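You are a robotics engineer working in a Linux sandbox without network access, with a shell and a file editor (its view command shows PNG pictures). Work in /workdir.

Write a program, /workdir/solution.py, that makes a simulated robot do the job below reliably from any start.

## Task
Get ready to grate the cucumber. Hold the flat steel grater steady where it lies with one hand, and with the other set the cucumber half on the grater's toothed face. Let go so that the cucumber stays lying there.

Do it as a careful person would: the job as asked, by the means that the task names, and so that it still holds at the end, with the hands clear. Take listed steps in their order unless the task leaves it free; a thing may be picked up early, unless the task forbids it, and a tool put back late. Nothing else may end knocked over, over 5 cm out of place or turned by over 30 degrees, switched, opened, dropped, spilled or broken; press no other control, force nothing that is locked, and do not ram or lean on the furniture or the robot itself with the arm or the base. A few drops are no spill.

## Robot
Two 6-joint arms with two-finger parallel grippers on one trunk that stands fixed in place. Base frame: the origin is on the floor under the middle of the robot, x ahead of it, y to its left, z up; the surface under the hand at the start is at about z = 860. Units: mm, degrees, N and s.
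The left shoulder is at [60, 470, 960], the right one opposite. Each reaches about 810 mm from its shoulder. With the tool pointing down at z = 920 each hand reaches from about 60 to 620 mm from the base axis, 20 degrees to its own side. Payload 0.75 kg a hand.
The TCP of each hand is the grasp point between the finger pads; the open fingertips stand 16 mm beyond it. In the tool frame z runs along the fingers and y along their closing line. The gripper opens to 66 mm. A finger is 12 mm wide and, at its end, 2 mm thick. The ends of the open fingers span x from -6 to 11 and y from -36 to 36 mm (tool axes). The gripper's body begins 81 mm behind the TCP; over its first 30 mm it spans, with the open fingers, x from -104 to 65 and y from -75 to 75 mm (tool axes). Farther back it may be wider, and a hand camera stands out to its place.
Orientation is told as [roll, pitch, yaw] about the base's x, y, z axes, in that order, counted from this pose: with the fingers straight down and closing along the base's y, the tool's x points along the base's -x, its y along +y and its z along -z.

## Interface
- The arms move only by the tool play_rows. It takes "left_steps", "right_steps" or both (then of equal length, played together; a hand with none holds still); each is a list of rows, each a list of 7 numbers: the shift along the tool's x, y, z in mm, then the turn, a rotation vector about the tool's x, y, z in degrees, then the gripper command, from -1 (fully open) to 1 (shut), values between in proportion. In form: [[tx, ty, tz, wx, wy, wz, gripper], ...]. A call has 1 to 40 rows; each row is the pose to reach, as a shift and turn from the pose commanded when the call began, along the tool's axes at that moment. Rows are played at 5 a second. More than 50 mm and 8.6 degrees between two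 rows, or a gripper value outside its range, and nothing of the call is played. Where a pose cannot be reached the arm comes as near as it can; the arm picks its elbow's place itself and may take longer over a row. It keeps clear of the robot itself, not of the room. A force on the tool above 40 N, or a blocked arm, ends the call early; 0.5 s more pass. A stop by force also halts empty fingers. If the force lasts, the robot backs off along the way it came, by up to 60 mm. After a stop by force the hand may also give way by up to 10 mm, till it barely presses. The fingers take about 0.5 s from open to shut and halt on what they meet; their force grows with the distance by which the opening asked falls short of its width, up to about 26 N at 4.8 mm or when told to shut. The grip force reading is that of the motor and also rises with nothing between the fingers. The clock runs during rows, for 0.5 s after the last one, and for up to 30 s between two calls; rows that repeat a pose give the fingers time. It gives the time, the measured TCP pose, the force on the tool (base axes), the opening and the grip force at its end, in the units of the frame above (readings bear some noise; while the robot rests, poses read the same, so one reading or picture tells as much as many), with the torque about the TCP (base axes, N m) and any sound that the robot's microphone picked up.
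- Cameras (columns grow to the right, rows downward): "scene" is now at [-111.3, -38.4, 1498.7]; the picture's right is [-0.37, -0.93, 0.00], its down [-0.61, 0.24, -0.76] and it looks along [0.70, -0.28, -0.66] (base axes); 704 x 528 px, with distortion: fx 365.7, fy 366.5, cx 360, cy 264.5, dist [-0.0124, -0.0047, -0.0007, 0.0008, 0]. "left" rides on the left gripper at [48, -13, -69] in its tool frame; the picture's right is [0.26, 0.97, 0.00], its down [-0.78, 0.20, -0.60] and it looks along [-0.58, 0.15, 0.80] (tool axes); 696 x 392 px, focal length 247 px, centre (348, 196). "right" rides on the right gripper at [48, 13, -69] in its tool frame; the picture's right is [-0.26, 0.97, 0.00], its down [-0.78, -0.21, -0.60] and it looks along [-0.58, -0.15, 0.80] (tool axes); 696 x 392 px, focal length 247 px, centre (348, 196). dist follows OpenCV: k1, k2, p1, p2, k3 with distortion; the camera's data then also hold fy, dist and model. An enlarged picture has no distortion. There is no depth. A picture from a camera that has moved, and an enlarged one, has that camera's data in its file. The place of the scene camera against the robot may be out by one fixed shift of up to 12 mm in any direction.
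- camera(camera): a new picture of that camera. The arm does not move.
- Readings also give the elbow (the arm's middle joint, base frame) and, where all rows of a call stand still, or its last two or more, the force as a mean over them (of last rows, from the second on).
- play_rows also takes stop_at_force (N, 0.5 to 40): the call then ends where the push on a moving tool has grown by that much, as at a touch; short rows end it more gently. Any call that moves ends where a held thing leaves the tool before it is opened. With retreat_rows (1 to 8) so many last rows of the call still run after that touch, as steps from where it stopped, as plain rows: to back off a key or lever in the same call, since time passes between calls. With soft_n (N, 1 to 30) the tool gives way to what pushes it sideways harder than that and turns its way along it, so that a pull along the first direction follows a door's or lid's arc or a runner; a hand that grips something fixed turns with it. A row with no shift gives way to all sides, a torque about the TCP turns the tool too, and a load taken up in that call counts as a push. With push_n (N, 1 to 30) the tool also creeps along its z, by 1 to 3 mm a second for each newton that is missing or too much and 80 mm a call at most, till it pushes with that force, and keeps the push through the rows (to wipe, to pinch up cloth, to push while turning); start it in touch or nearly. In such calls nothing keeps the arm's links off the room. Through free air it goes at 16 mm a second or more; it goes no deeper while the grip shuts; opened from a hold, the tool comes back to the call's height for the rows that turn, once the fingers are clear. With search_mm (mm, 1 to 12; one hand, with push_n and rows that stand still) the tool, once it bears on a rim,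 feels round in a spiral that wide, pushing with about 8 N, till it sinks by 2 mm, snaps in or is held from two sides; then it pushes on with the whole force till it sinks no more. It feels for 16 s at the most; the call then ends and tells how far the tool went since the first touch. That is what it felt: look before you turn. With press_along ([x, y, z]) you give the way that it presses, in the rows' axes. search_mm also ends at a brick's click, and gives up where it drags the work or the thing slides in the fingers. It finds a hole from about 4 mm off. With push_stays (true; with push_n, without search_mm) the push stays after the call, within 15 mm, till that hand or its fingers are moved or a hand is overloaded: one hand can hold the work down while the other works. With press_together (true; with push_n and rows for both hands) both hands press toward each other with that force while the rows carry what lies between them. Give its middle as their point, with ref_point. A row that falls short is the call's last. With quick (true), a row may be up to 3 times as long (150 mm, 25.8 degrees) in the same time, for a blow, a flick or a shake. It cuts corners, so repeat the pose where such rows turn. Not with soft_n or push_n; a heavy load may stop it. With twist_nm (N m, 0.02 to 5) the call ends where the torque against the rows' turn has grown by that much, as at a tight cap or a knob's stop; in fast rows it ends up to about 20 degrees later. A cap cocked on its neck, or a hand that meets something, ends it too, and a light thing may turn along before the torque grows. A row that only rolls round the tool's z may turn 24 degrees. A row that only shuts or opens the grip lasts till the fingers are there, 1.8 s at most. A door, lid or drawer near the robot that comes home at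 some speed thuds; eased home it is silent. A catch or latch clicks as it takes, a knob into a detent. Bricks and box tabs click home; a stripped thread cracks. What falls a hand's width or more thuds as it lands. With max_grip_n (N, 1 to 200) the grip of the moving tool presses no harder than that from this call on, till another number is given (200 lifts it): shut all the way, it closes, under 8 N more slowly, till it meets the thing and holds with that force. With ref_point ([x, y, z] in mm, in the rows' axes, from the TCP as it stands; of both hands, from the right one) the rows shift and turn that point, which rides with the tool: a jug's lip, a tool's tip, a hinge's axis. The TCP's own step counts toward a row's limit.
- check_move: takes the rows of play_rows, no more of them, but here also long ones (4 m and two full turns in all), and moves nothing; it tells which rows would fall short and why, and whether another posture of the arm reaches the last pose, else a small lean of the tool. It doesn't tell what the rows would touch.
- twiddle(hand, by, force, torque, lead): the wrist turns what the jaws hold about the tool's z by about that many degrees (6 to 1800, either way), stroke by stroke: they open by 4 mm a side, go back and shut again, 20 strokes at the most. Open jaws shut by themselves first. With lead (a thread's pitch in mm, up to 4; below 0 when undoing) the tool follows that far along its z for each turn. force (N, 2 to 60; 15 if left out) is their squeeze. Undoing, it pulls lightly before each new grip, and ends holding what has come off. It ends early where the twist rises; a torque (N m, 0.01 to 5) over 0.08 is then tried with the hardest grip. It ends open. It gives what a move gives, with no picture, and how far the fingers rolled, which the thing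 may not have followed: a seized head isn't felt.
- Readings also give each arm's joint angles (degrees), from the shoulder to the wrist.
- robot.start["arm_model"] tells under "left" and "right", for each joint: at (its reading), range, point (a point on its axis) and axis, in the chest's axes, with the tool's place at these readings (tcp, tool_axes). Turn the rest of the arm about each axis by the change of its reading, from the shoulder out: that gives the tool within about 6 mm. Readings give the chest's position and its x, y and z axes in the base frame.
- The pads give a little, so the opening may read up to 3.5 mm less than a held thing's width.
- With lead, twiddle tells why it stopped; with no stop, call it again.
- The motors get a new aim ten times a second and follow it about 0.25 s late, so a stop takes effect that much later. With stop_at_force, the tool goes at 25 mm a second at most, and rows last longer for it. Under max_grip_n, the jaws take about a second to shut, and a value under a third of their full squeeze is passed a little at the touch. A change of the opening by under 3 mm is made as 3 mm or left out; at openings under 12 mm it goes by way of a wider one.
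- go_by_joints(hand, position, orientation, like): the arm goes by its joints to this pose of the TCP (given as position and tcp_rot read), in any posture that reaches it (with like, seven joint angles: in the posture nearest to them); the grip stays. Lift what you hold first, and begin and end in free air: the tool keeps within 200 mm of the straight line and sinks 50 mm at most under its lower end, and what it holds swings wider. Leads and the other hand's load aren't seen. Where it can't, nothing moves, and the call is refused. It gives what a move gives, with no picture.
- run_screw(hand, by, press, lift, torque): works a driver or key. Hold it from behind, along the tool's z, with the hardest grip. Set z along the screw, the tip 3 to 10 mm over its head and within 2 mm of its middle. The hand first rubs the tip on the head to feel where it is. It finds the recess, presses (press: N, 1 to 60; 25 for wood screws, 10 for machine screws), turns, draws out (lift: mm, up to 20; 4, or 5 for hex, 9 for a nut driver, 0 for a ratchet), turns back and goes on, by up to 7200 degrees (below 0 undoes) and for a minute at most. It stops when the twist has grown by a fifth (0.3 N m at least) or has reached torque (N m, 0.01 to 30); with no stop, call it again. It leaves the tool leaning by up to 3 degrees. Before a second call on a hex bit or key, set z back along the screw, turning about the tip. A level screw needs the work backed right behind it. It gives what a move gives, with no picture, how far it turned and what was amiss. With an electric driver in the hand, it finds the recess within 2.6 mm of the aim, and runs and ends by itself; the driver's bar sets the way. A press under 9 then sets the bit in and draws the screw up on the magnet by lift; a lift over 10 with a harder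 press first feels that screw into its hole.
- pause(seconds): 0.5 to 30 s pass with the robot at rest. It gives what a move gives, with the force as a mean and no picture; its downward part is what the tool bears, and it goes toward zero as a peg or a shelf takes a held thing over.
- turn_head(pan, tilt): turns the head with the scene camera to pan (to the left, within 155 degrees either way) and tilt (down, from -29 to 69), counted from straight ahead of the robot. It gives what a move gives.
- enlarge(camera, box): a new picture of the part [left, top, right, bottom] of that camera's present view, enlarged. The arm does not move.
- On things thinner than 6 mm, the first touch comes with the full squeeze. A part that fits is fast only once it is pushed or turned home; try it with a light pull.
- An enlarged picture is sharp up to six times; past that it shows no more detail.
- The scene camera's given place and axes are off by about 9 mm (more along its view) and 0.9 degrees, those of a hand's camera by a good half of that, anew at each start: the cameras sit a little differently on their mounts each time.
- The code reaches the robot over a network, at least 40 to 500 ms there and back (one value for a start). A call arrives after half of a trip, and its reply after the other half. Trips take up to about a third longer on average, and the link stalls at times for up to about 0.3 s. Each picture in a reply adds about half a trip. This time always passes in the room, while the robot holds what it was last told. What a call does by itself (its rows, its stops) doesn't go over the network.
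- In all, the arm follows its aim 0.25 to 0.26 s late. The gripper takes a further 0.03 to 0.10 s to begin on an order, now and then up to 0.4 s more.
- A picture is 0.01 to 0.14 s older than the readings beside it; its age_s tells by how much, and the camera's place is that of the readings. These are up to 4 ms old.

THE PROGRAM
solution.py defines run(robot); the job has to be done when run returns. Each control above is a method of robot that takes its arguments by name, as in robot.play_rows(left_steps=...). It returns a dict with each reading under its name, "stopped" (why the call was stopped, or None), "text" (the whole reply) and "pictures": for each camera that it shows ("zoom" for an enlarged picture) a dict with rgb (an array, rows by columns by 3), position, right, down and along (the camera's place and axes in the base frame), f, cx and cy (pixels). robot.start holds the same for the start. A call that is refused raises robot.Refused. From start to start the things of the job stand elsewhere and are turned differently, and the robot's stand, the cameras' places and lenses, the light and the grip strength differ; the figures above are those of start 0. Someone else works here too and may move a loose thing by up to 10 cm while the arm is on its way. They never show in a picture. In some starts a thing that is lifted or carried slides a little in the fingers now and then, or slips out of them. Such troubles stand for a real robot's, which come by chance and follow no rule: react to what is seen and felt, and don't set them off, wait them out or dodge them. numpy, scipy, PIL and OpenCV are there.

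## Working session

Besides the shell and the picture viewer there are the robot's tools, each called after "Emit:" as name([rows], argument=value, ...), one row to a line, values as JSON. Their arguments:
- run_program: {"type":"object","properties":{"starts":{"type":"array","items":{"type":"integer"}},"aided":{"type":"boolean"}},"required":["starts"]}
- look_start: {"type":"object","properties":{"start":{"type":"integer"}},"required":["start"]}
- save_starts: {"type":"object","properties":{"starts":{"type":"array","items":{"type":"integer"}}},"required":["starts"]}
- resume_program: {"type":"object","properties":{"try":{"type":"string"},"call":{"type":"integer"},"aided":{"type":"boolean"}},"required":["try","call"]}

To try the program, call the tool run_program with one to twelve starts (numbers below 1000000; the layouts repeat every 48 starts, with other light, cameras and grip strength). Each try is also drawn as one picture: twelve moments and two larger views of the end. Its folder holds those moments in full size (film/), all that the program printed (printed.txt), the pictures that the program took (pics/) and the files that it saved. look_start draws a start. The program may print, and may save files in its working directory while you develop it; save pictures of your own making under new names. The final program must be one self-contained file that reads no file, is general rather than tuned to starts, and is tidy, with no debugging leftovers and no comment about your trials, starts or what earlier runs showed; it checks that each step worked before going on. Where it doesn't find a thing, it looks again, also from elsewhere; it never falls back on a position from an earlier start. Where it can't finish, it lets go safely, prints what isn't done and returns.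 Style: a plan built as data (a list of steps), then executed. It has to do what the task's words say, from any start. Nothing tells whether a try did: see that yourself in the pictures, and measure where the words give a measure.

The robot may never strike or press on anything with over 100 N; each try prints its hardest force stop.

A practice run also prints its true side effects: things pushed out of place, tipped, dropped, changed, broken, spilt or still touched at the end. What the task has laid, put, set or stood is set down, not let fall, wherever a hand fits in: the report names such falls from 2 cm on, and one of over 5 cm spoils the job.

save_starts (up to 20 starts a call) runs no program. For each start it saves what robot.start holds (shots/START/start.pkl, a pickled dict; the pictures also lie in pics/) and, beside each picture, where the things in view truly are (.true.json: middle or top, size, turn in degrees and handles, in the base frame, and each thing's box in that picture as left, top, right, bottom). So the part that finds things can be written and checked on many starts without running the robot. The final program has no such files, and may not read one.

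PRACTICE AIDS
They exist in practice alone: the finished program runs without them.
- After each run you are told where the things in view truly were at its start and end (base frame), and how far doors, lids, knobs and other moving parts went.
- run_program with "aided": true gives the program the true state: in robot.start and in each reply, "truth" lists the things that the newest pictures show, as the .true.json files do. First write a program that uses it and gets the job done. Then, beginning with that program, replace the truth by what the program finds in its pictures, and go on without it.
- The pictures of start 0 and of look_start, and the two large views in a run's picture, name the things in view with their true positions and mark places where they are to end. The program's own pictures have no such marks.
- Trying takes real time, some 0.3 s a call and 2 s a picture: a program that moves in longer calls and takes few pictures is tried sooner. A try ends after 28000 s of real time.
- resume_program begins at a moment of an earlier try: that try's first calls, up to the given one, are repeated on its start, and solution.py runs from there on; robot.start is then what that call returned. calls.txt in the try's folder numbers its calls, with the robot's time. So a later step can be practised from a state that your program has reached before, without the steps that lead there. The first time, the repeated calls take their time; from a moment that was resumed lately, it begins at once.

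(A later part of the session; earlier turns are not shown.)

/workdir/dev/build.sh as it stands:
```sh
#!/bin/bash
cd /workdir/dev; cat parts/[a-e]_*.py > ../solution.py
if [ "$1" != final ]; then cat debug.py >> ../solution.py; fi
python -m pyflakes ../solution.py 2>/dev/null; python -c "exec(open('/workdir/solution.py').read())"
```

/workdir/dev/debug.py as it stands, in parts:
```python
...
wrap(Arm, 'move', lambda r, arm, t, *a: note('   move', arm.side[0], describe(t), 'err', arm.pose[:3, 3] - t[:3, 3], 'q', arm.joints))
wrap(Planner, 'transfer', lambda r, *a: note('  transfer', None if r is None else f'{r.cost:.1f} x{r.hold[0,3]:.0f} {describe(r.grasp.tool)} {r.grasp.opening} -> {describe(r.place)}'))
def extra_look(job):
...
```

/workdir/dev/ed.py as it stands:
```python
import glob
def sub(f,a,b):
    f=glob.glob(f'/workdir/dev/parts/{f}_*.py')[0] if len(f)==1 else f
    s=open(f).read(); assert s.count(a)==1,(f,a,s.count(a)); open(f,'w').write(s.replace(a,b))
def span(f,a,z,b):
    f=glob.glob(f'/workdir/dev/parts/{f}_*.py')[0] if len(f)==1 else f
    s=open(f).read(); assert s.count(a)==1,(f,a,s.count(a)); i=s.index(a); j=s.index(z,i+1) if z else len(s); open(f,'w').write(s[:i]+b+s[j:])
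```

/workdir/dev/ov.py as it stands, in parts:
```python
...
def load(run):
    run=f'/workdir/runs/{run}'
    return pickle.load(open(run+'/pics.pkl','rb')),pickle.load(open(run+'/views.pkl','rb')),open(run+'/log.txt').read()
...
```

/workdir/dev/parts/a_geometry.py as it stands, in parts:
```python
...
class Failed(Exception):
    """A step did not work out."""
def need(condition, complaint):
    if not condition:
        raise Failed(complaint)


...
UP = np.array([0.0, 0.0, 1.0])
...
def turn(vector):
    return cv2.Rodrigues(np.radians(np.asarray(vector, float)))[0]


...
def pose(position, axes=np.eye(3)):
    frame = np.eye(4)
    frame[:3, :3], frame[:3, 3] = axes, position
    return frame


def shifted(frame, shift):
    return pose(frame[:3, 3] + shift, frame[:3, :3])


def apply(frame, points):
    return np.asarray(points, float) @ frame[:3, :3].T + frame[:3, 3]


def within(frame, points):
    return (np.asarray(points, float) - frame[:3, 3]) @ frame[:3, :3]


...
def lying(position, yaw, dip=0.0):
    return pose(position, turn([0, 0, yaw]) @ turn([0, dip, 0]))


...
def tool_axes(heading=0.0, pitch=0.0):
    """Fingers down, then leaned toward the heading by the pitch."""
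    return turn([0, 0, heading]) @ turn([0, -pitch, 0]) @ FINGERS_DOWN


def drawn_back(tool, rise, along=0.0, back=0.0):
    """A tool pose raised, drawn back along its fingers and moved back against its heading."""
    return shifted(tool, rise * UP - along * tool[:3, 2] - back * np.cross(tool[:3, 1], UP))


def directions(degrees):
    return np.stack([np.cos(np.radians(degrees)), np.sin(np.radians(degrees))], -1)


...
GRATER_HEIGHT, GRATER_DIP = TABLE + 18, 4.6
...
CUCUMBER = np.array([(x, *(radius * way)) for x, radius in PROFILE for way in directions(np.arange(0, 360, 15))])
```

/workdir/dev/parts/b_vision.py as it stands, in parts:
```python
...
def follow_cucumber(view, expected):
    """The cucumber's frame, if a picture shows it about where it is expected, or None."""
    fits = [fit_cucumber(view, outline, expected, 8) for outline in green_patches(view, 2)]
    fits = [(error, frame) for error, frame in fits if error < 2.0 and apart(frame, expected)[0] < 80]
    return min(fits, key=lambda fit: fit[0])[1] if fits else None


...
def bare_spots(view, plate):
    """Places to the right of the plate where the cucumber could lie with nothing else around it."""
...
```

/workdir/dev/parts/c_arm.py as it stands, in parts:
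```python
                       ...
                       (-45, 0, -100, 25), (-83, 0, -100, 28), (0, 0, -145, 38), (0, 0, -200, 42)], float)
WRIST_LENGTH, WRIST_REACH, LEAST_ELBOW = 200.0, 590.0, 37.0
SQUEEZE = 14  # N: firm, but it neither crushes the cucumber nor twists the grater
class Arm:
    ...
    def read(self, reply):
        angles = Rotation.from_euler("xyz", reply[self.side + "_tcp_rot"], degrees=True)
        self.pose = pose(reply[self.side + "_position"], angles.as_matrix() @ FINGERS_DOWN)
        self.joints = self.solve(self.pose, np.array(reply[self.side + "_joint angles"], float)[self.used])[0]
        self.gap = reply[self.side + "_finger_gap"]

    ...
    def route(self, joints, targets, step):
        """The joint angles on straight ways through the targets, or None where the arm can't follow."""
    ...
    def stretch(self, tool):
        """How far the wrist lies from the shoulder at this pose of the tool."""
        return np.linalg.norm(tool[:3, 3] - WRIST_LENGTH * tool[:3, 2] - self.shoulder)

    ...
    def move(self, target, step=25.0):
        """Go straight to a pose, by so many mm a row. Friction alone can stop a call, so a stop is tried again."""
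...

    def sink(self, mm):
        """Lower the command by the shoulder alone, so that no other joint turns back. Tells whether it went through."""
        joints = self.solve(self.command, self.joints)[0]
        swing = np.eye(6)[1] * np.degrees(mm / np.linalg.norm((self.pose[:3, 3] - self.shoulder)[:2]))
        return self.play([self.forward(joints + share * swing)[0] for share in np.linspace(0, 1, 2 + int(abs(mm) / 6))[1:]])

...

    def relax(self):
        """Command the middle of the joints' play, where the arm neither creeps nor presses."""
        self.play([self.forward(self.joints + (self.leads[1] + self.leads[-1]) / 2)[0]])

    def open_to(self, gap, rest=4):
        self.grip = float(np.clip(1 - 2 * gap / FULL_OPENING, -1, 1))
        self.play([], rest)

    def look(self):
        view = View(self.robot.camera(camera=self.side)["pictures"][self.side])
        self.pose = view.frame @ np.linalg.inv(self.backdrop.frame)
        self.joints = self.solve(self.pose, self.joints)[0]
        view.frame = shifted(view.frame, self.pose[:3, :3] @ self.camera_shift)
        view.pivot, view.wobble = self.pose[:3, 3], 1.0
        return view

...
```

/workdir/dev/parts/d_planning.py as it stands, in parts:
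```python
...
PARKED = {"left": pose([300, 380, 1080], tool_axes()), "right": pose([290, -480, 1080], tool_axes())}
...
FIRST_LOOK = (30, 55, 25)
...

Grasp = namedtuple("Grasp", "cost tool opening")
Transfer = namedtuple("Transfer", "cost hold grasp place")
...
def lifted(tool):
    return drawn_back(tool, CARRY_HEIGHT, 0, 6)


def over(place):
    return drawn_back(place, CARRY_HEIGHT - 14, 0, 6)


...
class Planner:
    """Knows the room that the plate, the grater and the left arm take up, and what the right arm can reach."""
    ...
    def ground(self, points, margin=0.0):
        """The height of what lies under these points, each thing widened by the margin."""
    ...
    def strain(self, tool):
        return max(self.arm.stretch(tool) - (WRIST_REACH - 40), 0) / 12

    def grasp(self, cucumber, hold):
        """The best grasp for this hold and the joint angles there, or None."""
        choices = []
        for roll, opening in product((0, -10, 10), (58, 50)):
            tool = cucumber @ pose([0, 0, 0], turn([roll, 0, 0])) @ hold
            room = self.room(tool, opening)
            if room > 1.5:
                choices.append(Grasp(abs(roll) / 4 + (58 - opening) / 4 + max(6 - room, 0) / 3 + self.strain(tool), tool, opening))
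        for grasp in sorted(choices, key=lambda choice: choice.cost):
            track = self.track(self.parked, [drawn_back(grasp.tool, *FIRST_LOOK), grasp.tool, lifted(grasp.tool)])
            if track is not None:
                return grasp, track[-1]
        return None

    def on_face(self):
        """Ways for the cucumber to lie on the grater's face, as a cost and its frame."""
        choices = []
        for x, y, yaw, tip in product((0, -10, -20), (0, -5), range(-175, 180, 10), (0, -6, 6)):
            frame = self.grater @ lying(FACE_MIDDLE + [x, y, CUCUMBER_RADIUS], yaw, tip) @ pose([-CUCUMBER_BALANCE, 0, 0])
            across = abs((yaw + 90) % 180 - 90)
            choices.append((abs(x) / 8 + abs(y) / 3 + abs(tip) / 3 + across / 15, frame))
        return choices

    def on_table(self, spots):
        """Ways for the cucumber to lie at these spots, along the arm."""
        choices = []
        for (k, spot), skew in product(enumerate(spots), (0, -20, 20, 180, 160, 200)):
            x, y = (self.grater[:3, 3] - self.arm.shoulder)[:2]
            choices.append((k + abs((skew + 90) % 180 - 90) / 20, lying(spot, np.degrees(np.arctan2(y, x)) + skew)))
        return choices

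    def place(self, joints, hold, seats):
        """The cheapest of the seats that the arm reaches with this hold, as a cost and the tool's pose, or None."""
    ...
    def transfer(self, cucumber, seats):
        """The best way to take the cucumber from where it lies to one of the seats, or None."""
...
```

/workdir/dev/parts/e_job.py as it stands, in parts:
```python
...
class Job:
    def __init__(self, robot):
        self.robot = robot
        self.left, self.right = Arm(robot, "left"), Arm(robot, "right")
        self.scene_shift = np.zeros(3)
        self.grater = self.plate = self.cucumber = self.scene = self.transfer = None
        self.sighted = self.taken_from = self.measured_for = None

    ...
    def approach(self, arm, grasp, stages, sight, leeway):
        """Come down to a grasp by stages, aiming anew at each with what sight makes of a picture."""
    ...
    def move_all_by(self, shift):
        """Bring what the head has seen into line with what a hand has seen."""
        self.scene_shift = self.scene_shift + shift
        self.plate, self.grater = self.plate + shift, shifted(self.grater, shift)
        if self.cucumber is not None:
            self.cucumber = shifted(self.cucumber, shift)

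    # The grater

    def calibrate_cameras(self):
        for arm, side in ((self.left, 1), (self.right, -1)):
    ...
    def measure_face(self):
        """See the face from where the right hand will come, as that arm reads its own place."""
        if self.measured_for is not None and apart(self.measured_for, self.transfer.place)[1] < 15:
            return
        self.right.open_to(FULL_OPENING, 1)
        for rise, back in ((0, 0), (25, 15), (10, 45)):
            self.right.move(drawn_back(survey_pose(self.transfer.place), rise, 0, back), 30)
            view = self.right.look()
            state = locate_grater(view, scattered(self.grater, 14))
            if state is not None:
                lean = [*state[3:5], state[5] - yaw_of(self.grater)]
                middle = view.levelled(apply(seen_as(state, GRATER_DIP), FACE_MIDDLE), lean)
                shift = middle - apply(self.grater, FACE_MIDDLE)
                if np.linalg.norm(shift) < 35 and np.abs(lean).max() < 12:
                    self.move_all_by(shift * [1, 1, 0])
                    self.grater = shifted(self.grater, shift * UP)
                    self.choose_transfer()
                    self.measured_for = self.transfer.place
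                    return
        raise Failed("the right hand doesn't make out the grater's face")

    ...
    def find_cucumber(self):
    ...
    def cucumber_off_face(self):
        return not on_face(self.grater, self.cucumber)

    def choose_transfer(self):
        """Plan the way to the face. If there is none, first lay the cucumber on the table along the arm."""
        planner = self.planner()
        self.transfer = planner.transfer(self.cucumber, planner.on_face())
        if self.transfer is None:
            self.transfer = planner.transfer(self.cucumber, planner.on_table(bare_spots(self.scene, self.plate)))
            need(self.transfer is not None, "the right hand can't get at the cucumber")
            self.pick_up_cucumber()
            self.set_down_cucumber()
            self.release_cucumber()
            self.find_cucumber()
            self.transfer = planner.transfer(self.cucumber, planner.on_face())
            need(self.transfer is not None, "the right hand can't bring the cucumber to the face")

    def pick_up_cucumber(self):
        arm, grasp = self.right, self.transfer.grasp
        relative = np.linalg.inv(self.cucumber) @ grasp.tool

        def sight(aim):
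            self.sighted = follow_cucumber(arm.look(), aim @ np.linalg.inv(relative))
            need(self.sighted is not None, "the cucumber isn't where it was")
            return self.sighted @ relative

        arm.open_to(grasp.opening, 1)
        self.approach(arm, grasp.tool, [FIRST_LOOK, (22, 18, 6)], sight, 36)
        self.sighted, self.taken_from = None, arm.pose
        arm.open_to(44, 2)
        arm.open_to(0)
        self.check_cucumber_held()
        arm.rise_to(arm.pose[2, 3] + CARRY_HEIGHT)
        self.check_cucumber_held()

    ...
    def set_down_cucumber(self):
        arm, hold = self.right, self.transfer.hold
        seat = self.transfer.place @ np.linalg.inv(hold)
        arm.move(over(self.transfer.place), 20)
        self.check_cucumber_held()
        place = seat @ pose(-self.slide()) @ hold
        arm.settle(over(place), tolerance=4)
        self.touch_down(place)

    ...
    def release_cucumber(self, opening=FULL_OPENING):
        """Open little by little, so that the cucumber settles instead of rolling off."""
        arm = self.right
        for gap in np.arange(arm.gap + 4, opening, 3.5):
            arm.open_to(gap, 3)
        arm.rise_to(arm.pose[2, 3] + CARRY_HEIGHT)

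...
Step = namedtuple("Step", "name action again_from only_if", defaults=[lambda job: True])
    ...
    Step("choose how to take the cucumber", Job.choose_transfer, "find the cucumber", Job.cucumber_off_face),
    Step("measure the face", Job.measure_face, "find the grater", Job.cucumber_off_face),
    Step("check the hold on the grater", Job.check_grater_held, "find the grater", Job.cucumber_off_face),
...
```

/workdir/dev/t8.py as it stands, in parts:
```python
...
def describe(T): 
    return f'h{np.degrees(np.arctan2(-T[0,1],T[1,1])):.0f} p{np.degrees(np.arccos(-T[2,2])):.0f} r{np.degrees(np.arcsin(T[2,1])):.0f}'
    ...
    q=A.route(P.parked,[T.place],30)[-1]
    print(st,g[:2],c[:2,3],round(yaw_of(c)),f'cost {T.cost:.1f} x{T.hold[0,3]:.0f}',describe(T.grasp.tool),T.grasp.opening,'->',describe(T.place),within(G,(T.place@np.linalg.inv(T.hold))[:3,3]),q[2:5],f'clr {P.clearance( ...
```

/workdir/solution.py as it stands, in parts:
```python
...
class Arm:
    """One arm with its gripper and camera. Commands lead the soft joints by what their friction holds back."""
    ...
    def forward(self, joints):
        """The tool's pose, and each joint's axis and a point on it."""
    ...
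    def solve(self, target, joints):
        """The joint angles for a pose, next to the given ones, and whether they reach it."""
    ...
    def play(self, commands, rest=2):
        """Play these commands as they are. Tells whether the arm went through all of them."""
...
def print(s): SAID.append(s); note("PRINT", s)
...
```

```bash
cd /workdir/dev; ./build.sh final; python - <<'E'
import pickle
s=pickle.load(open('/workdir/shots/13/start.pkl','rb'))
open('/workdir/solution.py','a').write('''

MODEL = %r
def run(robot):
    class R:
        start = dict(robot.start, arm_model=MODEL, pictures={"right": robot.camera(camera="right")["pictures"]["right"]})
        def play_rows(s, **k):
            r = robot.play_rows(**k); print(r["right_position"], r["right_force"], bool(r["stopped"]), round(arm.joints[2], 1)); return r
    arm = Arm(R(), "right"); arm.grip = -0.92
    def swing(a, e, n):
        j = arm.solve(arm.command, arm.joints)[0]
        arm.play([arm.forward(j + s * np.array([0, a, e, 0, 0, 0]))[0] for s in np.linspace(0, 1, n + 1)[1:]], 0)
    for e in (-0.8, -0.2, -0.2, -0.2, -0.2):
        swing(-1.0, e, 3)
''' % s['arm_model'])
E
```

```text
(no output)
```

Emit:
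resume_program(try="018_start8029", call=62)

```text
start 8029: the program ran to its end; ended at 96 s after 6 calls; force stops 0; side effects: grater is still touched; picture: runs/019_start8029/film.png
truly, at the start (base frame, mm): grater middle [516.0, 64.0, 878.0], turned -90.0 degrees; cucumber half middle [617.0, -152.0, 879.0], turned -175.0 degrees; plate middle [550.0, 50.0, 871.0], turned -90.0 degrees; teaspoon middle [700.0, -225.0, 867.0], turned -6.0 degrees
truly, at the end (base frame, mm): grater middle [516.0, 63.0, 878.0], turned -90.0 degrees; cucumber half middle [589.0, 63.0, 892.0], turned -125.0 degrees; plate middle [550.0, 50.0, 871.0], turned -90.0 degrees; small glass bowl middle [690.0, 350.0, 884.0], turned -90.0 degrees; teaspoon middle [700.0, -225.0, 867.0], turned -6.0 degrees; spoon middle [710.0, -285.0, 869.0], turned 3.0 degrees; large glass bowl middle [850.0, 385.0, 895.0], turned -90.0 degrees; mask brush middle [691.0, -346.0, 864.0], turned 8.0 degrees
[574.6, 58.9, 898.6] [25.5, 22.6, -1.5] False 33.9
[574.8, 59.6, 904.7] [25.8, 22.2, -3.6] False 33.4
[575.2, 60.5, 915.4] [4.7, 4.4, -7.7] False 33.0
[575.8, 61.5, 930.3] [11.0, 10.8, -4.7] False 32.4
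[575.5, 62.8, 946.0] [8.8, 7.9, -5.3] False 31.6
```

```bash
cd /workdir/dev; cat > e7.py <<'E'
from ed import *
span('c','    def sink(self, mm):','    def relax','''    def sink(self, mm, unbend=0.0):
        """Lower the command by the shoulder, so that no other joint turns back. Tells whether the call went through."""
        shoulder, elbow = np.eye(6)[1:3]
        joints = self.solve(self.command, self.joints)[0] - unbend * elbow
        swing = shoulder * np.degrees(mm / np.linalg.norm((self.pose[:3, 3] - self.shoulder)[:2]))
        return self.play([self.forward(joints + share * swing)[0] for share in np.linspace(0, 1, 2 + int(abs(mm) / 6))[1:]])

    def rise_to(self, height):
        """Go up without swerving. A stretched arm's elbow helps, or the shoulder's friction would read as a push."""
        for _ in range(8):
            if self.pose[2, 3] > height - 5:
                return
            self.sink(min(self.pose[2, 3] - height, -9), 0.9 if self.joints[2] < 45 else 0)
        raise Failed(f"the {self.side} arm doesn't rise")

''')
sub('c','200.0, 590.0, 37.0','200.0, 597.0, 32.0')
sub('d','max(self.arm.stretch(tool) - (WRIST_REACH - 40), 0) / 12','(max(self.arm.stretch(tool) - (WRIST_REACH - 55), 0) / 20) ** 2')
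sub('d','Grasp = namedtuple("Grasp", "cost tool opening")','# A hold and a grasp\'s grip are poses of the tool in the cucumber\'s frame; the grip may be rolled about it.\nGrasp = namedtuple("Grasp", "cost grip opening")')
span('d','        for roll, opening in product((0, -10, 10)','    def on_face(self)','''        for roll, opening in product((0, -10, 10), (58, 50)):
            grip = pose([0, 0, 0], turn([roll, 0, 0])) @ hold
            room, strain = self.room(cucumber @ grip, opening), self.strain(cucumber @ grip)
            if room > 1.5:
                choices.append(Grasp(abs(roll) / 4 + (58 - opening) / 4 + max(6 - room, 0) / 3 + strain, grip, opening))
        for grasp in sorted(choices, key=lambda choice: choice.cost):
            tool = cucumber @ grasp.grip
            track = self.track(self.parked, [drawn_back(tool, *FIRST_LOOK), tool, lifted(tool)])
            if track is not None:
                return grasp, track[-1]
        return None

''')
sub('e','''        self.scene_shift = np.zeros(3)
''','''        self.scene_shift, self.face_rise = np.zeros(3), 0.0
''')
sub('e','''            self.cucumber = shifted(self.cucumber, shift)

''','''            self.cucumber = shifted(self.cucumber, shift)
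        if self.transfer is not None:
            self.transfer = self.transfer._replace(place=shifted(self.transfer.place, shift))

''')
sub('e','''                    self.grater = shifted(self.grater, shift * UP)
                    self.choose_transfer()
                    self.measured_for = self.transfer.place
''','''                    self.transfer = self.way_to_face() or self.transfer
                    self.face_rise, self.measured_for = shift[2], self.transfer.place
''')
span('e','    def choose_transfer(self):','    def pick_up_cucumber','''    def way_to_face(self):
        planner = self.planner()
        return planner.transfer(self.cucumber, planner.on_face())

    def choose_transfer(self):
        self.transfer = self.way_to_face()

    def lacks_transfer(self):
        return self.cucumber_off_face() and self.transfer is None

    def lay_cucumber_handier(self):
        """No one hold serves both to take the cucumber and to set it on the face: first lay it along the arm."""
        planner = self.planner()
        self.transfer = planner.transfer(self.cucumber, planner.on_table(bare_spots(self.scene, self.plate)))
        need(self.transfer is not None, "the right hand can't get at the cucumber")
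        self.pick_up_cucumber()
        self.set_down_cucumber()
        self.release_cucumber()
        self.find_cucumber()
        self.choose_transfer()
        need(self.transfer is not None, "the right hand can't bring the cucumber to the face")

''')
span('e','        arm, grasp = self.right, self.transfer.grasp\n','        self.sighted, self.taken_from','''        arm, grasp = self.right, self.transfer.grasp

        def sight(aim):
            self.sighted = follow_cucumber(arm.look(), aim @ np.linalg.inv(grasp.grip))
            need(self.sighted is not None, "the cucumber isn't where it was")
            return self.sighted @ grasp.grip

        arm.open_to(grasp.opening, 1)
        self.approach(arm, self.cucumber @ grasp.grip, [FIRST_LOOK, (22, 18, 6)], sight, 36)
''')
sub('e','''        seat = self.transfer.place @ np.linalg.inv(hold)
        arm.move(over(self.transfer.place), 20)
''','''        seat = shifted(self.transfer.place, self.face_rise * UP) @ np.linalg.inv(hold)
        arm.move(over(seat @ hold), 20)
''')
sub('e','''    Step("measure the face"''','''    Step("lay the cucumber handier", Job.lay_cucumber_handier, "find the cucumber", Job.lacks_transfer),
    Step("measure the face"''')
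sub('debug.py',"{describe(r.grasp.tool)}","{describe(a[1] @ r.grasp.grip)}")
sub('t8.py',"grasp.tool","grasp.grip") if open('t8.py').read().count('grasp.tool')==1 else None
E
python e7.py; ./build.sh; cat t8.py | head -40
```

```text
import pickle,json,glob,time,sys
exec(''.join(open(f).read() for f in sorted(glob.glob('parts/[a-d]_*.py'))))
np.set_printoptions(precision=0,suppress=True,linewidth=220)
class R: pass
def truth(st):
    o={}
    for f in glob.glob(f'../shots/{st}/pics/*.true.json'):
        d=json.load(open(f)); d=d if isinstance(d,list) else d['things']
        for x in d: o[x['name']]=x
    return o
def describe(T): 
    return f'h{np.degrees(np.arctan2(-T[0,1],T[1,1])):.0f} p{np.degrees(np.arccos(-T[2,2])):.0f} r{np.degrees(np.arcsin(T[2,1])):.0f}'
if __name__=='__main__':
  for st in list(map(int,sys.argv[1:])) or range(36):
    r=R(); r.start=pickle.load(open(f'../shots/{st}/start.pkl','rb')); t=truth(st)
    if 'cucumber half' not in t or not ('grater' in t or 'plate' in t): print(st,'no truth'); continue
    g=np.array(t['grater']['centre']) if 'grater' in t else np.array(t['plate']['centre'])+[-34,13,7]
    L,A=Arm(r,'left'),Arm(r,'right'); G=lying(g,0,GRATER_DIP)
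    L.joints=L.route(L.joints,[PARKED['left'],pose(g+[-101,0,12],tool_axes(0,35))],30)[-1]
    P=Planner(A,L,g+[34,-13,0],G); c=lying(t['cucumber half']['centre'],t['cucumber half']['yaw'])
    t0=time.time(); T=P.transfer(c,P.on_face())
    if T is None: print(st,g[:2],c[:2,3],round(yaw_of(c)),'NONE',f'{time.time()-t0:.1f}s'); continue
    q=A.route(P.parked,[T.place],30)[-1]
    print(st,g[:2],c[:2,3],round(yaw_of(c)),f'cost {T.cost:.1f} x{T.hold[0,3]:.0f}',describe(T.grasp.grip),T.grasp.opening,'->',describe(T.place),within(G,(T.place@np.linalg.inv(T.hold))[:3,3]),q[2:5],f'clr {P.clearance(q):.0f} {time.time()-t0:.1f}s')
```

```bash
cd /workdir/dev; cat > t13.py <<'E'
from t8 import *
from multiprocessing import Pool
r=R(); r.start=pickle.load(open('../shots/0/start.pkl','rb'))
PL=[(450,-50),(450,0),(450,50),(500,-50),(500,0),(500,50),(550,-50),(550,0),(550,50),(450,150)]
def one(a):
    k,mode=a; rg=np.random.default_rng(k); p=np.array([*PL[k%10],871.])+[*rg.normal(size=2)*6,0]; g=p+[-34,13,7]
    L,A=Arm(r,'left'),Arm(r,'right'); G=lying(g,0,GRATER_DIP)
    L.joints=L.route(L.joints,[PARKED['left'],pose(g+[-101,0,12],tool_axes(0,35))],30)[-1]
    P=Planner(A,L,p,G); yaw=rg.uniform(-180,180)
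    while 1:
        if mode=='table': c=p[:2]+[rg.uniform(-150,90),rg.uniform(-340,-160)]
        elif mode=='moved': c=p[:2]+[rg.uniform(-150,90),rg.uniform(-340,-160)]+100*directions(rg.uniform(0,360))
        else: c=p[:2]+rg.uniform(-90,90,2); yaw=rg.normal()*25+45+180*rg.integers(2)
        pts=apply(lying([*c,0],yaw),CUCUMBER[::5]*[1,1,0]); d=np.linalg.norm(pts[:,:2]-p[:2],axis=1)
        x,y,_=within(G,pts+[0,0,878]).T
        if mode!='plate' and d.min()>114: break
        if mode=='plate' and d.max()<108 and not ((abs(y)<28)&(abs(x)<122)).any(): break
    C=lying([*c,P.ground(np.array([[*c,0]]))[0]+19],yaw)
    T=P.transfer(C,P.on_face()); res='direct'
    if T is None:
        spots=np.array([(*(p[:2] + radius * way), 879) for radius in (195, 250) for way in directions([-100, -85, -115])])
        T=P.transfer(C,P.on_table(spots)); res='NONE'
        if T is not None: res='relay' if P.transfer(T.place@np.linalg.inv(T.hold),P.on_face()) else 'RELAY-NONE'
    return mode,res,p[:2],c-p[:2],round(yaw),None if res!='direct' else round(A.route(P.parked,[T.place],30)[-1][2])
if __name__=='__main__':
    Rs=Pool(2).map(one,[(k,m) for m in ('table','moved','plate') for k in range(50)],1)
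    from collections import Counter
    print(Counter((x[0],x[1]) for x in Rs)); print(sorted(x[5] for x in Rs if x[5])[:25])
    for x in Rs:
        if 'NONE' in x[1]: print(*x[:5],end='; ')
E
OMP_NUM_THREADS=1 OPENBLAS_NUM_THREADS=1 timeout 570 python t13.py
```

```text
Counter({('table', 'direct'): 48, ('moved', 'direct'): 46, ('plate', 'direct'): 28, ('plate', 'NONE'): 20, ('moved', 'NONE'): 3, ('plate', 'relay'): 2, ('table', 'NONE'): 1, ('table', 'RELAY-NONE'): 1, ('moved', 'relay'): 1})
[32, 32, 33, 33, 33, 33, 33, 34, 35, 35, 36, 36, 36, 38, 38, 39, 42, 43, 44, 45, 45, 45, 47, 49, 49]
table NONE [540.  42.] [  39. -183.] -65; table RELAY-NONE [453. 158.] [  -0. -222.] -39; moved NONE [547. -43.] [  85. -121.] -82; moved NONE [546.   1.] [-168.  -76.] -13; moved NONE [453. 158.] [  99. -213.] -39; plate NONE [451. -51.] [ 41. -58.] 31; plate NONE [550.   2.] [-49. -36.] 200; plate NONE [443. -54.] [-45.  67.] -1; plate NONE [450.   8.] [ 55. -56.] 60; plate NONE [546. -46.] [ 28. -76.] 49; plate NONE [448. 156.] [  0. -74.] 23; plate NONE [508.   2.] [ 41. -56.] 32; plate NONE [538. -68.] [-54. -44.] 214; plate NONE [543.  51.] [ 15. -61.] 17; plate NONE [459. -46.] [ 18. -73.] 32; plate NONE [455.  55.] [ 16. -82.] 31; plate NONE [543. -52.] [ 68. -46.] 229; plate NONE [555.  -3.] [ 37. -55.] 36; plate NONE [450. 152.] [-25. -47.] 207; plate NONE [443.   2.] [-15.  60.] 11; plate NONE [452.  44.] [ 36. -73.] 192; plate NONE [501. -46.] [ 16. -77.] 15; plate NONE [497.  46.] [-24. -62.] 0; plate NONE [547. -43.] [22. 78.] 189; plate NONE [453. 158.] [ 62. -46.] 207; 
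```

```bash
cd /workdir/dev; ls; cat build.sh; wc -l parts/*.py; cat parts/a_geometry.py parts/b_vision.py
```

```text
base.py
build.sh
core.py
debug.py
e1.py
e2.py
e3.py
e4.py
e5.py
e6.py
e7.py
ed.py
exp1.py
exp2.py
exp3.py
g1.py
gather.py
kin.py
logs.py
ls.py
m0.png
m1.png
m2.png
mont.py
ov.py
parts
prof.py
reach.py
rect.py
show.py
sid.py
sm.py
t1.py
t10.py
t11.py
t12.py
t13.py
t2.py
t3.py
t4.py
t5.py
t6.py
t7.py
t8.py
t9.py
tipcal.py
v.png
v1.png
vis0.py
vis1.py
vis2.py
#!/bin/bash
cd /workdir/dev; cat parts/[a-e]_*.py > ../solution.py
if [ "$1" != final ]; then cat debug.py >> ../solution.py; fi
python -m pyflakes ../solution.py 2>/dev/null; python -c "exec(open('/workdir/solution.py').read())"
  119 parts/a_geometry.py
  321 parts/b_vision.py
  165 parts/c_arm.py
  132 parts/d_planning.py
  330 parts/e_job.py
 1067 total
"""Hold the grater by its handle with the left hand and lay the cucumber half on its face with the right."""
from collections import namedtuple
from itertools import product

import cv2
import numpy as np
from scipy.optimize import least_squares
from scipy.spatial.transform import Rotation


class Failed(Exception):
    """A step did not work out."""


def need(condition, complaint):
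    if not condition:
        raise Failed(complaint)


# ---------------------------------------------------------------- geometry (mm and degrees, frames as 4 x 4)

UP = np.array([0.0, 0.0, 1.0])
FINGERS_DOWN = np.diag([-1.0, 1.0, -1.0])


def turn(vector):
    return cv2.Rodrigues(np.radians(np.asarray(vector, float)))[0]


def turn_of(matrix):
    return Rotation.from_matrix(matrix).as_rotvec(degrees=True)


def pose(position, axes=np.eye(3)):
    frame = np.eye(4)
    frame[:3, :3], frame[:3, 3] = axes, position
    return frame


def shifted(frame, shift):
    return pose(frame[:3, 3] + shift, frame[:3, :3])


def apply(frame, points):
    return np.asarray(points, float) @ frame[:3, :3].T + frame[:3, 3]


def within(frame, points):
    return (np.asarray(points, float) - frame[:3, 3]) @ frame[:3, :3]


def apart(first, second):
    """Distance and angle between two frames."""
    return (np.linalg.norm(second[:3, 3] - first[:3, 3]),
            np.linalg.norm(turn_of(first[:3, :3].T @ second[:3, :3])))


def between(first, second, mm, degrees):
    """Frames on the straight way from the first to the second, in steps no longer than given."""
    distance, angle = apart(first, second)
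    count = int(max(distance / mm, angle / degrees)) + 1
    shift, spin = second[:3, 3] - first[:3, 3], turn_of(second[:3, :3] @ first[:3, :3].T)
    return [pose(first[:3, 3] + share * shift, turn(share * spin) @ first[:3, :3])
            for share in np.arange(1, count + 1) / count]


def lying(position, yaw, dip=0.0):
    return pose(position, turn([0, 0, yaw]) @ turn([0, dip, 0]))


def yaw_of(frame):
    return np.degrees(np.arctan2(frame[1, 0], frame[0, 0]))


def tool_axes(heading=0.0, pitch=0.0):
    """Fingers down, then leaned toward the heading by the pitch."""
    return turn([0, 0, heading]) @ turn([0, -pitch, 0]) @ FINGERS_DOWN


def drawn_back(tool, rise, along=0.0, back=0.0):
    """A tool pose raised, drawn back along its fingers and moved back against its heading."""
    return shifted(tool, rise * UP - along * tool[:3, 2] - back * np.cross(tool[:3, 1], UP))


def directions(degrees):
    return np.stack([np.cos(np.radians(degrees)), np.sin(np.radians(degrees))], -1)


def ring(radius, step):
    angles = np.arange(0, 360, step)
    return np.c_[radius * directions(angles), np.zeros(len(angles))]


def grid(*axes):
    return np.stack(np.meshgrid(*axes), -1).reshape(-1, len(axes)).astype(float)


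# ---------------------------------------------------------------- shapes of the things

TABLE = 860.0
WORK_AREA = np.array([(120, -650), (820, 450)])
PLATE_RADIUS, PLATE_RIM, PLATE_FLOOR = 111.5, 22.0, 5.0

# The grater's x runs from the handle to the far end, which rests on the plate's floor.
GRATER_HEIGHT, GRATER_DIP = TABLE + 18, 4.6
WIRE = np.array([(-109.5 - 13.6 * c, 13.6 * s) for c, s in directions(np.arange(0, 91, 15))]
                + [(-50, 13.6), (-40, 8.2), (-19, 4.2)])
RAIL = np.array([(-12, 10), (-2, 25), (4, 29.5), (9, 30.3), (118, 30.3)])
FAR_END = np.array([(119, 24), (121.3, 12), (122, 0)])
HANDLE_WIDTH = 30.0
FACE_MIDDLE, FACE_REACH = np.array([60.0, 0.0, 0.0]), np.array([46.0, 24.0])

# The cucumber's x runs from its tip to the cut end.
CUCUMBER_RADIUS, CUCUMBER_DIP, CUCUMBER_BALANCE = 19.0, -3.0, 4.0
PROFILE = [(35.6, 19.7), (20, 19.9), (5, 19.2), (-8, 17.8), (-16, 16.4), (-23, 14.5), (-28, 12), (-32, 8.4),
           (-34.5, 4.1), (-35.7, 0)]
CUCUMBER = np.array([(x, *(radius * way)) for x, radius in PROFILE for way in directions(np.arange(0, 360, 15))])


# ---------------------------------------------------------------- pictures

FINGERTIP = np.array([[10.2, 0.0, 14.5], [0.5, 0.0, 14.5]])
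FULL_OPENING = 66.0


class View:
    """A picture without distortion and the place of its camera.

    A hand's camera may lean by some degrees about the TCP (the pivot); the fits allow for that.
    """

    def __init__(self, picture):
        self.rgb = np.ascontiguousarray(picture["rgb"])
        self.focal = np.array([picture["f"], picture.get("fy", picture["f"])], float)
        self.centre = np.array([picture["cx"], picture["cy"]], float) - 0.5
        if picture.get("dist") is not None:
            lens = np.eye(3)
            lens[[0, 1], [0, 1]], lens[:2, 2] = self.focal, self.centre
            self.rgb = cv2.undistort(self.rgb, lens, np.array(picture["dist"], float))
        axes = np.array([picture["right"], picture["down"], picture["along"]], float).T
        self.frame = pose(picture["position"], Rotation.from_matrix(axes).as_matrix())
        self.size = np.array(self.rgb.shape[1::-1])
        self.pivot, self.wobble = None, 0.1

    def project(self, points):
        local = within(self.frame, points)
        return self.centre + self.focal * local[..., :2] / np.maximum(local[..., 2:], 5.0)

    def onto(self, pixel, height):
        """The point at this height that a pixel looks at."""
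        ray = self.frame[:3, :3] @ np.r_[(pixel - self.centre) / self.focal, 1]
        return self.frame[:3, 3] + ray * (height - self.frame[2, 3]) / min(ray[2], -1e-3)

    def pixel_size(self, points):
        return np.linalg.norm(points - self.frame[:3, 3], axis=-1) / self.focal[0]

    def levelled(self, points, leans):
        """Where points truly lie, if the camera leans by these rotation vectors."""
        if self.pivot is None:
            return points
        return self.pivot + Rotation.from_rotvec(-np.asarray(leans), degrees=True).apply(points - self.pivot)

    def grey(self):
        grey = self.rgb.astype(np.float32).mean(2)
        return grey / np.percentile(grey, 85)

    def green(self):
        """Mask of what is green once the colour cast is taken out."""
        image = cv2.GaussianBlur(self.rgb.astype(np.float32), (0, 0), 0.8)
        grey = image.mean(2)
        pale = (image.max(2) < 250) & (grey > 0.45 * np.percentile(grey, 90))
        white = np.median(image[pale] / grey[pale, None], 0) if pale.sum() > 500 else np.ones(3)
        red, green, blue = np.moveaxis(image / white, 2, 0)
        return ((green - blue) / (green + 20) > 0.13) & (green > red + 1)


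class Detail:
    """A picture's slopes, where it is not covered by the robot or the cucumber, and where it is busy."""

    def __init__(self, view):
        smooth = cv2.GaussianBlur(view.grey(), (0, 0), 0.8)
        self.slopes = [without_shading(cv2.Sobel(smooth, cv2.CV_32F, *order, scale=0.125)) for order in ((1, 0), (0, 1))]
        busy = np.clip((np.hypot(*self.slopes) - 0.012) / 0.03, 0, 1)
        body = ((smooth < 0.36) & (cv2.blur(busy, (3, 3)) < 0.25)) | view.green()
        cover = cv2.morphologyEx(body.astype(np.uint8), cv2.MORPH_OPEN, np.ones((7, 7)))
        self.open = 1 - cv2.dilate(cover, np.ones((13, 13))).astype(np.float32)
        self.busy = busy * self.open

    def slope(self, pixels, ways):
        return sum(lookup(slope, pixels) * ways[..., k] for k, slope in enumerate(self.slopes))


def without_shading(slope):
    """Take away the gentle slopes that soft shadows make, and keep the sharp edges."""
    gentle = cv2.medianBlur(np.clip(1000 * slope + 128.5, 0, 255).astype(np.uint8), 13)
    return slope - (gentle.astype(np.float32) - 128) / 1000


def lookup(image, pixels):
    return cv2.remap(image, np.ascontiguousarray(pixels, np.float32), None, cv2.INTER_LINEAR)


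def normals(tangents):
    return tangents[:, ::-1] * [1, -1] / np.maximum(np.linalg.norm(tangents, axis=1, keepdims=True), 1e-6)


def seen_as(state, dip):
    """The frame of a lying thing as a leaning camera sees it. A state is x, y, z, two leans and the yaw."""
    return pose(state[:3], turn([*state[3:5], 0]) @ turn([0, 0, state[5]]) @ turn([0, dip, 0]))


def mount_shift(view):
    """How far a hand's camera (placed in tool axes) sits off its given place, judged by the open fingertips."""
    grey = cv2.GaussianBlur(view.rgb.max(2), (0, 0), 0.7)
    tips = []
    for side in (-1, 1):
        corners = FINGERTIP + [0, side * FULL_OPENING / 2, 0]
        middle = view.project(corners).mean(0).astype(int)
        (left, top), (right, bottom) = np.maximum(middle - 75, 0), middle + 75
        patch = grey[top:bottom, left:right]
        dark, bright = np.percentile(patch, [4, 80])
        if bright - dark < 50:
            return None
        mask = (patch < (dark + bright) / 2).astype(np.uint8)
        _, labels, stats, _ = cv2.connectedComponentsWithStats(cv2.morphologyEx(mask, cv2.MORPH_OPEN, np.ones((2, 2))))
        pixels = np.argwhere(labels == 1 + np.argmax(stats[1:, cv2.CC_STAT_AREA]))[:, ::-1] + [left, top]
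        ways = directions(np.arange(-70, 6, 7.5)) * [-side, 1]
        tips.append((corners, ways, (pixels @ ways.T).max(0)))

    def misfit(shift):
        return np.concatenate([(view.project(corners - shift) @ ways.T).max(0) - reach
                               for corners, ways, reach in tips])

    fit = least_squares(misfit, np.zeros(3))
    return fit.x if np.abs(fit.fun).max() < 2.5 and np.linalg.norm(fit.x) < 35 else None


# ---------------------------------------------------------------- finding the grater and its plate

def along_line(line, spacing):
    """Points on a line of the grater and on its mirror image, and the line's direction at each."""
    points, ways = [], []
    for first, second in zip(line, line[1:]):
        length = np.linalg.norm(second - first)
        count = max(1, round(length / spacing))
        for k, side in product(range(count), (1, -1)):
            points.append(np.r_[(first + (k + 0.5) / count * (second - first)) * [1, side], 0])
            ways.append(np.r_[(second - first) / length * [side, 1], 0])
    return np.array(points), np.array(ways)


def grater_edges():
    """Points, directions, signed half widths and plain margins of the wire's and the sheet's edges."""
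    parts = []
    for line, radius, margin in ((WIRE, 1.4, 0), (WIRE, -1.4, 0), (RAIL, 2.5, 6), (FAR_END, 2.2, 6)):
        points, ways = along_line(line, 4.0)
        parts.append((points, ways, np.full(len(points), radius), np.full(len(points), margin)))
    return [np.concatenate(column) for column in zip(*parts)]


def grater_probes():
    """Points where the grater looks busy (weight above 0) and points just beside it (below 0)."""
    wire, wire_ways = along_line(WIRE[:-2], 6.0)
    rail, rail_ways = along_line(np.vstack([RAIL, FAR_END]), 8.0)
    across, outward = np.cross(UP, wire_ways), np.cross(UP, rail_ways)
    sheet = grid(np.arange(14, 115, 14), np.arange(-20, 21, 10), [0])
    groups = [(wire, 1.0), (wire + 7 * across, -0.5), (wire - 7 * across, -0.5),
              (rail - outward, 1.0), (rail + 9 * outward, -1.3), (sheet, 0.6)]
    return np.vstack([g[0] for g in groups]), np.concatenate([np.full(len(g[0]), g[1]) for g in groups])


def dark_patches(view):
    """Places on the table that look like the grater's sheet, dark amid bright, the likeliest first."""
    grey = np.where(view.green(), np.float32(1), view.grey())
    spots = grid(np.arange(280, 750, 6), np.arange(-350, 450, 6), [GRATER_HEIGHT])
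    inner = lookup(grey, view.project(spots[:, None] + np.vstack([ring(10, 60), ring(22, 30)])))
    outer = lookup(grey, view.project(spots[:, None] + ring(80, 15)))
    scores = np.percentile(outer, 30, axis=1) - np.percentile(inner, 70, axis=1)
    found = []
    while len(found) < 4 and scores.max() > 0.1:
        found.append(spots[np.argmax(scores)])
        scores[np.linalg.norm(spots - found[-1], axis=1) < 90] = 0
    return found


def search_grater(view, detail, guesses):
    """The state that covers the picture's detail best, improved from the guesses by random steps that shrink."""
    probes, weights = grater_probes()
    random = np.random.default_rng(1)
    states = np.c_[guesses[:, :3], np.zeros((len(guesses), 2)), guesses[:, 3]]
    middle = guesses[:, :3].mean(0)
    sight = (middle - view.frame[:3, 3]) / np.linalg.norm(middle - view.frame[:3, 3])
    stride = np.array([0.8, 0.8, 0.8 * view.wobble, 0.5 * view.wobble, 0.3 * view.wobble, 0.4])
    for size in (8, 6, 5, 4, 3, 2.5, 2, 1.5, 1.2, 1):
        field = cv2.GaussianBlur(detail.busy - 0.15 * detail.open, (0, 0), max(0.45 * size / view.pixel_size(middle), 1))
        leans = np.c_[states[:, 3:5], np.zeros(len(states))]
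        spins = Rotation.from_rotvec(leans, degrees=True) * Rotation.from_euler("z", states[:, 5:], degrees=True)
        axes = spins.as_matrix() @ turn([0, GRATER_DIP, 0])
        pixels = view.project(probes @ axes.transpose(0, 2, 1) + states[:, None, :3])
        height = view.levelled(states[:, :3], leans)[:, 2] - GRATER_HEIGHT
        scores = lookup(field, pixels) @ weights - 0.3 * ((height / 7) ** 2 + ((leans / 4) ** 2).sum(1))
        best = states[np.argsort(-scores)[:50]]
        steps = random.normal(size=(len(best), 30, 6)) * stride
        steps[..., :3] += random.normal(size=(len(best), 30, 1)) * view.wobble * sight
        steps[:, 0] = 0
        states = (best[:, None] + 0.8 * size * steps).reshape(-1, 6)
    return best[0]


def fit_grater(view, detail, state):
    """Draw the grater's outline onto the picture's edges. Gives the state, and the count and share that match."""
    points, ways, radii, margins = grater_edges()
    across, rows = np.linspace(-1, 1, 21), np.arange(len(points))
    for span in (5.0, 3.0, 2.0, 1.5):
        frame = seen_as(state, GRATER_DIP)
        middle, pixel = view.project(apply(frame, points)), view.pixel_size(apply(frame, points))
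        normal = normals(view.project(apply(frame, points + ways)) - middle) * np.sign(radii)[:, None]
        offsets = (np.abs(radii) / pixel)[:, None] + across * np.maximum(span / pixel, 2.0)[:, None]
        beyond = np.linspace(3, np.maximum(5, margins / pixel), 4)[..., None]
        here, *outside = [np.abs(detail.slope(middle[:, None] + (offsets + more)[..., None] * normal[:, None],
                                              normal[:, None])) for more in (0, *beyond)]
        edge = (np.minimum(here, 0.08) + 0.2 * here - np.minimum(np.max(outside, 0), 0.08)) * (1 - 0.3 * across ** 2)
        best = np.argmax(edge, 1)
        found = middle + offsets[rows, best][:, None] * normal
        visible = lookup(detail.open, found[None])[0] > 0.99
        good = visible & (edge[rows, best] > 0.018)
        if good.sum() < 12:
            return state, 0, 0.0

        def misfit(trial):
            spots = apply(seen_as(trial, GRATER_DIP), points[good])
            off = ((view.project(spots) - found[good]) * normal[good]).sum(1) + np.abs(radii[good]) / view.pixel_size(spots)
            height = view.levelled(trial[:3], [*trial[3:5], 0])[2] - GRATER_HEIGHT
            return np.r_[off / np.maximum(1.0, 0.6 / pixel[good]), np.tile(np.r_[height / 10, trial[3:5] / 4] / view.wobble, 8)]

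        fit = least_squares(misfit, state, loss="soft_l1", max_nfev=15)
        state = fit.x
    matched = (np.abs(fit.fun[:good.sum()]) < 1.3).sum()
    return state, matched, matched / visible.sum()


def locate_grater(view, guesses):
    """The grater's state in a picture, from rows of x, y, z and yaw to begin with. None if it isn't there."""
    detail = Detail(view)
    fits = [fit_grater(view, detail, search_grater(view, detail, sector))
            for sector in np.array_split(guesses[np.argsort(guesses[:, 3])], 4)]
    state, matched, share = max(fits, key=lambda fit: fit[1])
    return state if matched >= 45 and share > 0.55 else None


def scattered(frame, spread):
    """Guesses around a frame."""
    noise = np.random.default_rng(2).normal(size=(4000, 4))
    return np.r_[frame[:3, 3], yaw_of(frame)] + noise * [spread, spread, 6, 2 + spread / 8]


def locate_plate(view, near):
    """The middle of the plate, by the edge of its rim."""
    detail, span, rim = Detail(view), np.arange(-100, 101, 2), ring(PLATE_RADIUS, 4)
    middles = grid(near[0] + span, near[1] + span, [TABLE + PLATE_RIM - 2])
    pixels = view.project(middles[:, None] + rim)
    normal = normals(np.gradient(view.project(near + rim), axis=0))
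    across, along = detail.slope(pixels, normal), detail.slope(pixels, normals(normal))
    scores = np.clip((np.maximum(across, -0.3 * across) - 2 * np.abs(along)) / 0.01, 0, 1).mean(1)
    return middles[np.argmax(scores)]


# ---------------------------------------------------------------- finding the cucumber

def green_patches(view, count):
    """The outlines of a picture's largest green patches, each also without the thin tails that reflections add."""
    mask = cv2.morphologyEx(view.green().astype(np.uint8), cv2.MORPH_OPEN, np.ones((2, 2)), anchor=(0, 0))
    mask = cv2.morphologyEx(mask, cv2.MORPH_CLOSE, np.ones((3, 3)))
    outlines, _ = cv2.findContours(mask, cv2.RETR_EXTERNAL, cv2.CHAIN_APPROX_NONE)
    outlines = [outline for outline in outlines if cv2.contourArea(outline) > 25]
    for outline in sorted(outlines, key=lambda outline: -cv2.contourArea(cv2.convexHull(outline)))[:count]:
        yield outline[:, 0].astype(float)
        patch = cv2.drawContours(np.zeros_like(mask), [outline], -1, 1, cv2.FILLED)
        depth = cv2.distanceTransform(patch, cv2.DIST_L2, 5)
        _, parts = cv2.connectedComponents((depth > 0.4 * depth.max()).astype(np.uint8))
        beside_core = (parts != parts.flat[np.argmax(depth)]).astype(np.uint8)
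        trimmed = patch * (cv2.distanceTransform(beside_core, cv2.DIST_L2, 5) < 0.55 * depth.max() + 1)
        if trimmed.sum() < 0.995 * patch.sum():
            yield np.vstack(cv2.findContours(trimmed, cv2.RETR_EXTERNAL, cv2.CHAIN_APPROX_NONE)[0])[:, 0].astype(float)


def fit_cucumber(view, outline, guess, yaw_spread):
    """Fit the cucumber's silhouette to an outline. Gives the misfit in mm and the cucumber's frame."""
    ways = directions(np.arange(0, 360, 7.5))
    extent = outline @ ways.T
    ends = outline[np.argmax(extent, 0)]
    inside = np.all((ends > 1) & (ends < view.size - 2), 1)
    pixel = view.pixel_size(guess[:3, 3])
    unit = max(pixel, 0.6)
    start = np.r_[guess[:3, 3], yaw_of(guess)]

    def misfit(state):
        off = (view.project(apply(lying(state[:3], state[3], CUCUMBER_DIP), CUCUMBER)) @ ways.T).max(0) - extent.max(0) - 0.3
        # Gloss and the picture's border can only take away from the green patch.
        off = np.where(off < 0, off, 0.7 * off * inside) * pixel / unit
        return np.r_[off, np.tile((state - start)[2:] / [7 * view.wobble, yaw_spread], 4)]

    fit = least_squares(misfit, start, loss="soft_l1", max_nfev=25)
    error = np.sqrt(2 * fit.cost / max(inside.sum(), 1)) * unit
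    return error if inside.mean() > 0.4 else np.inf, lying(fit.x[:3], fit.x[3])


def locate_cucumber(view, height, tolerance):
    """The cucumber's frame, wherever a picture shows it lying at about this height, or None."""
    fits = []
    for outline in green_patches(view, 12):
        middle = view.onto((outline.min(0) + outline.max(0)) / 2, height)
        size = np.ptp(outline, axis=0).max() * view.pixel_size(middle)
        if 20 < size < 140 and np.all((WORK_AREA[0] < middle[:2]) & (middle[:2] < WORK_AREA[1])):
            fits += [fit_cucumber(view, outline, lying(middle, yaw), 500) for yaw in range(0, 360, 45)]
    error, frame = min(fits, key=lambda fit: fit[0], default=(np.inf, None))
    return frame if error < tolerance else None


def follow_cucumber(view, expected):
    """The cucumber's frame, if a picture shows it about where it is expected, or None."""
    fits = [fit_cucumber(view, outline, expected, 8) for outline in green_patches(view, 2)]
    fits = [(error, frame) for error, frame in fits if error < 2.0 and apart(frame, expected)[0] < 80]
    return min(fits, key=lambda fit: fit[0])[1] if fits else None


def on_face(grater, cucumber):
    off = within(grater, apply(cucumber, [CUCUMBER_BALANCE, 0, 0])) - FACE_MIDDLE
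    return np.all(np.abs(off[:2]) < FACE_REACH)


def bare_spots(view, plate):
    """Places to the right of the plate where the cucumber could lie with nothing else around it."""
    spots = np.array([(*(plate[:2] + radius * way), TABLE + CUCUMBER_RADIUS)
                      for radius in (195, 250) for way in directions([-100, -85, -115])])
    around = np.vstack([ring(radius, 10) for radius in (15, 30, 45, 60)]) - CUCUMBER_RADIUS * UP
    grey = lookup(cv2.GaussianBlur(view.grey(), (0, 0), 0.8), view.project(spots[:, None] + around))
    return spots[grey.min(1) > 0.75 * grey.max(1)]
```

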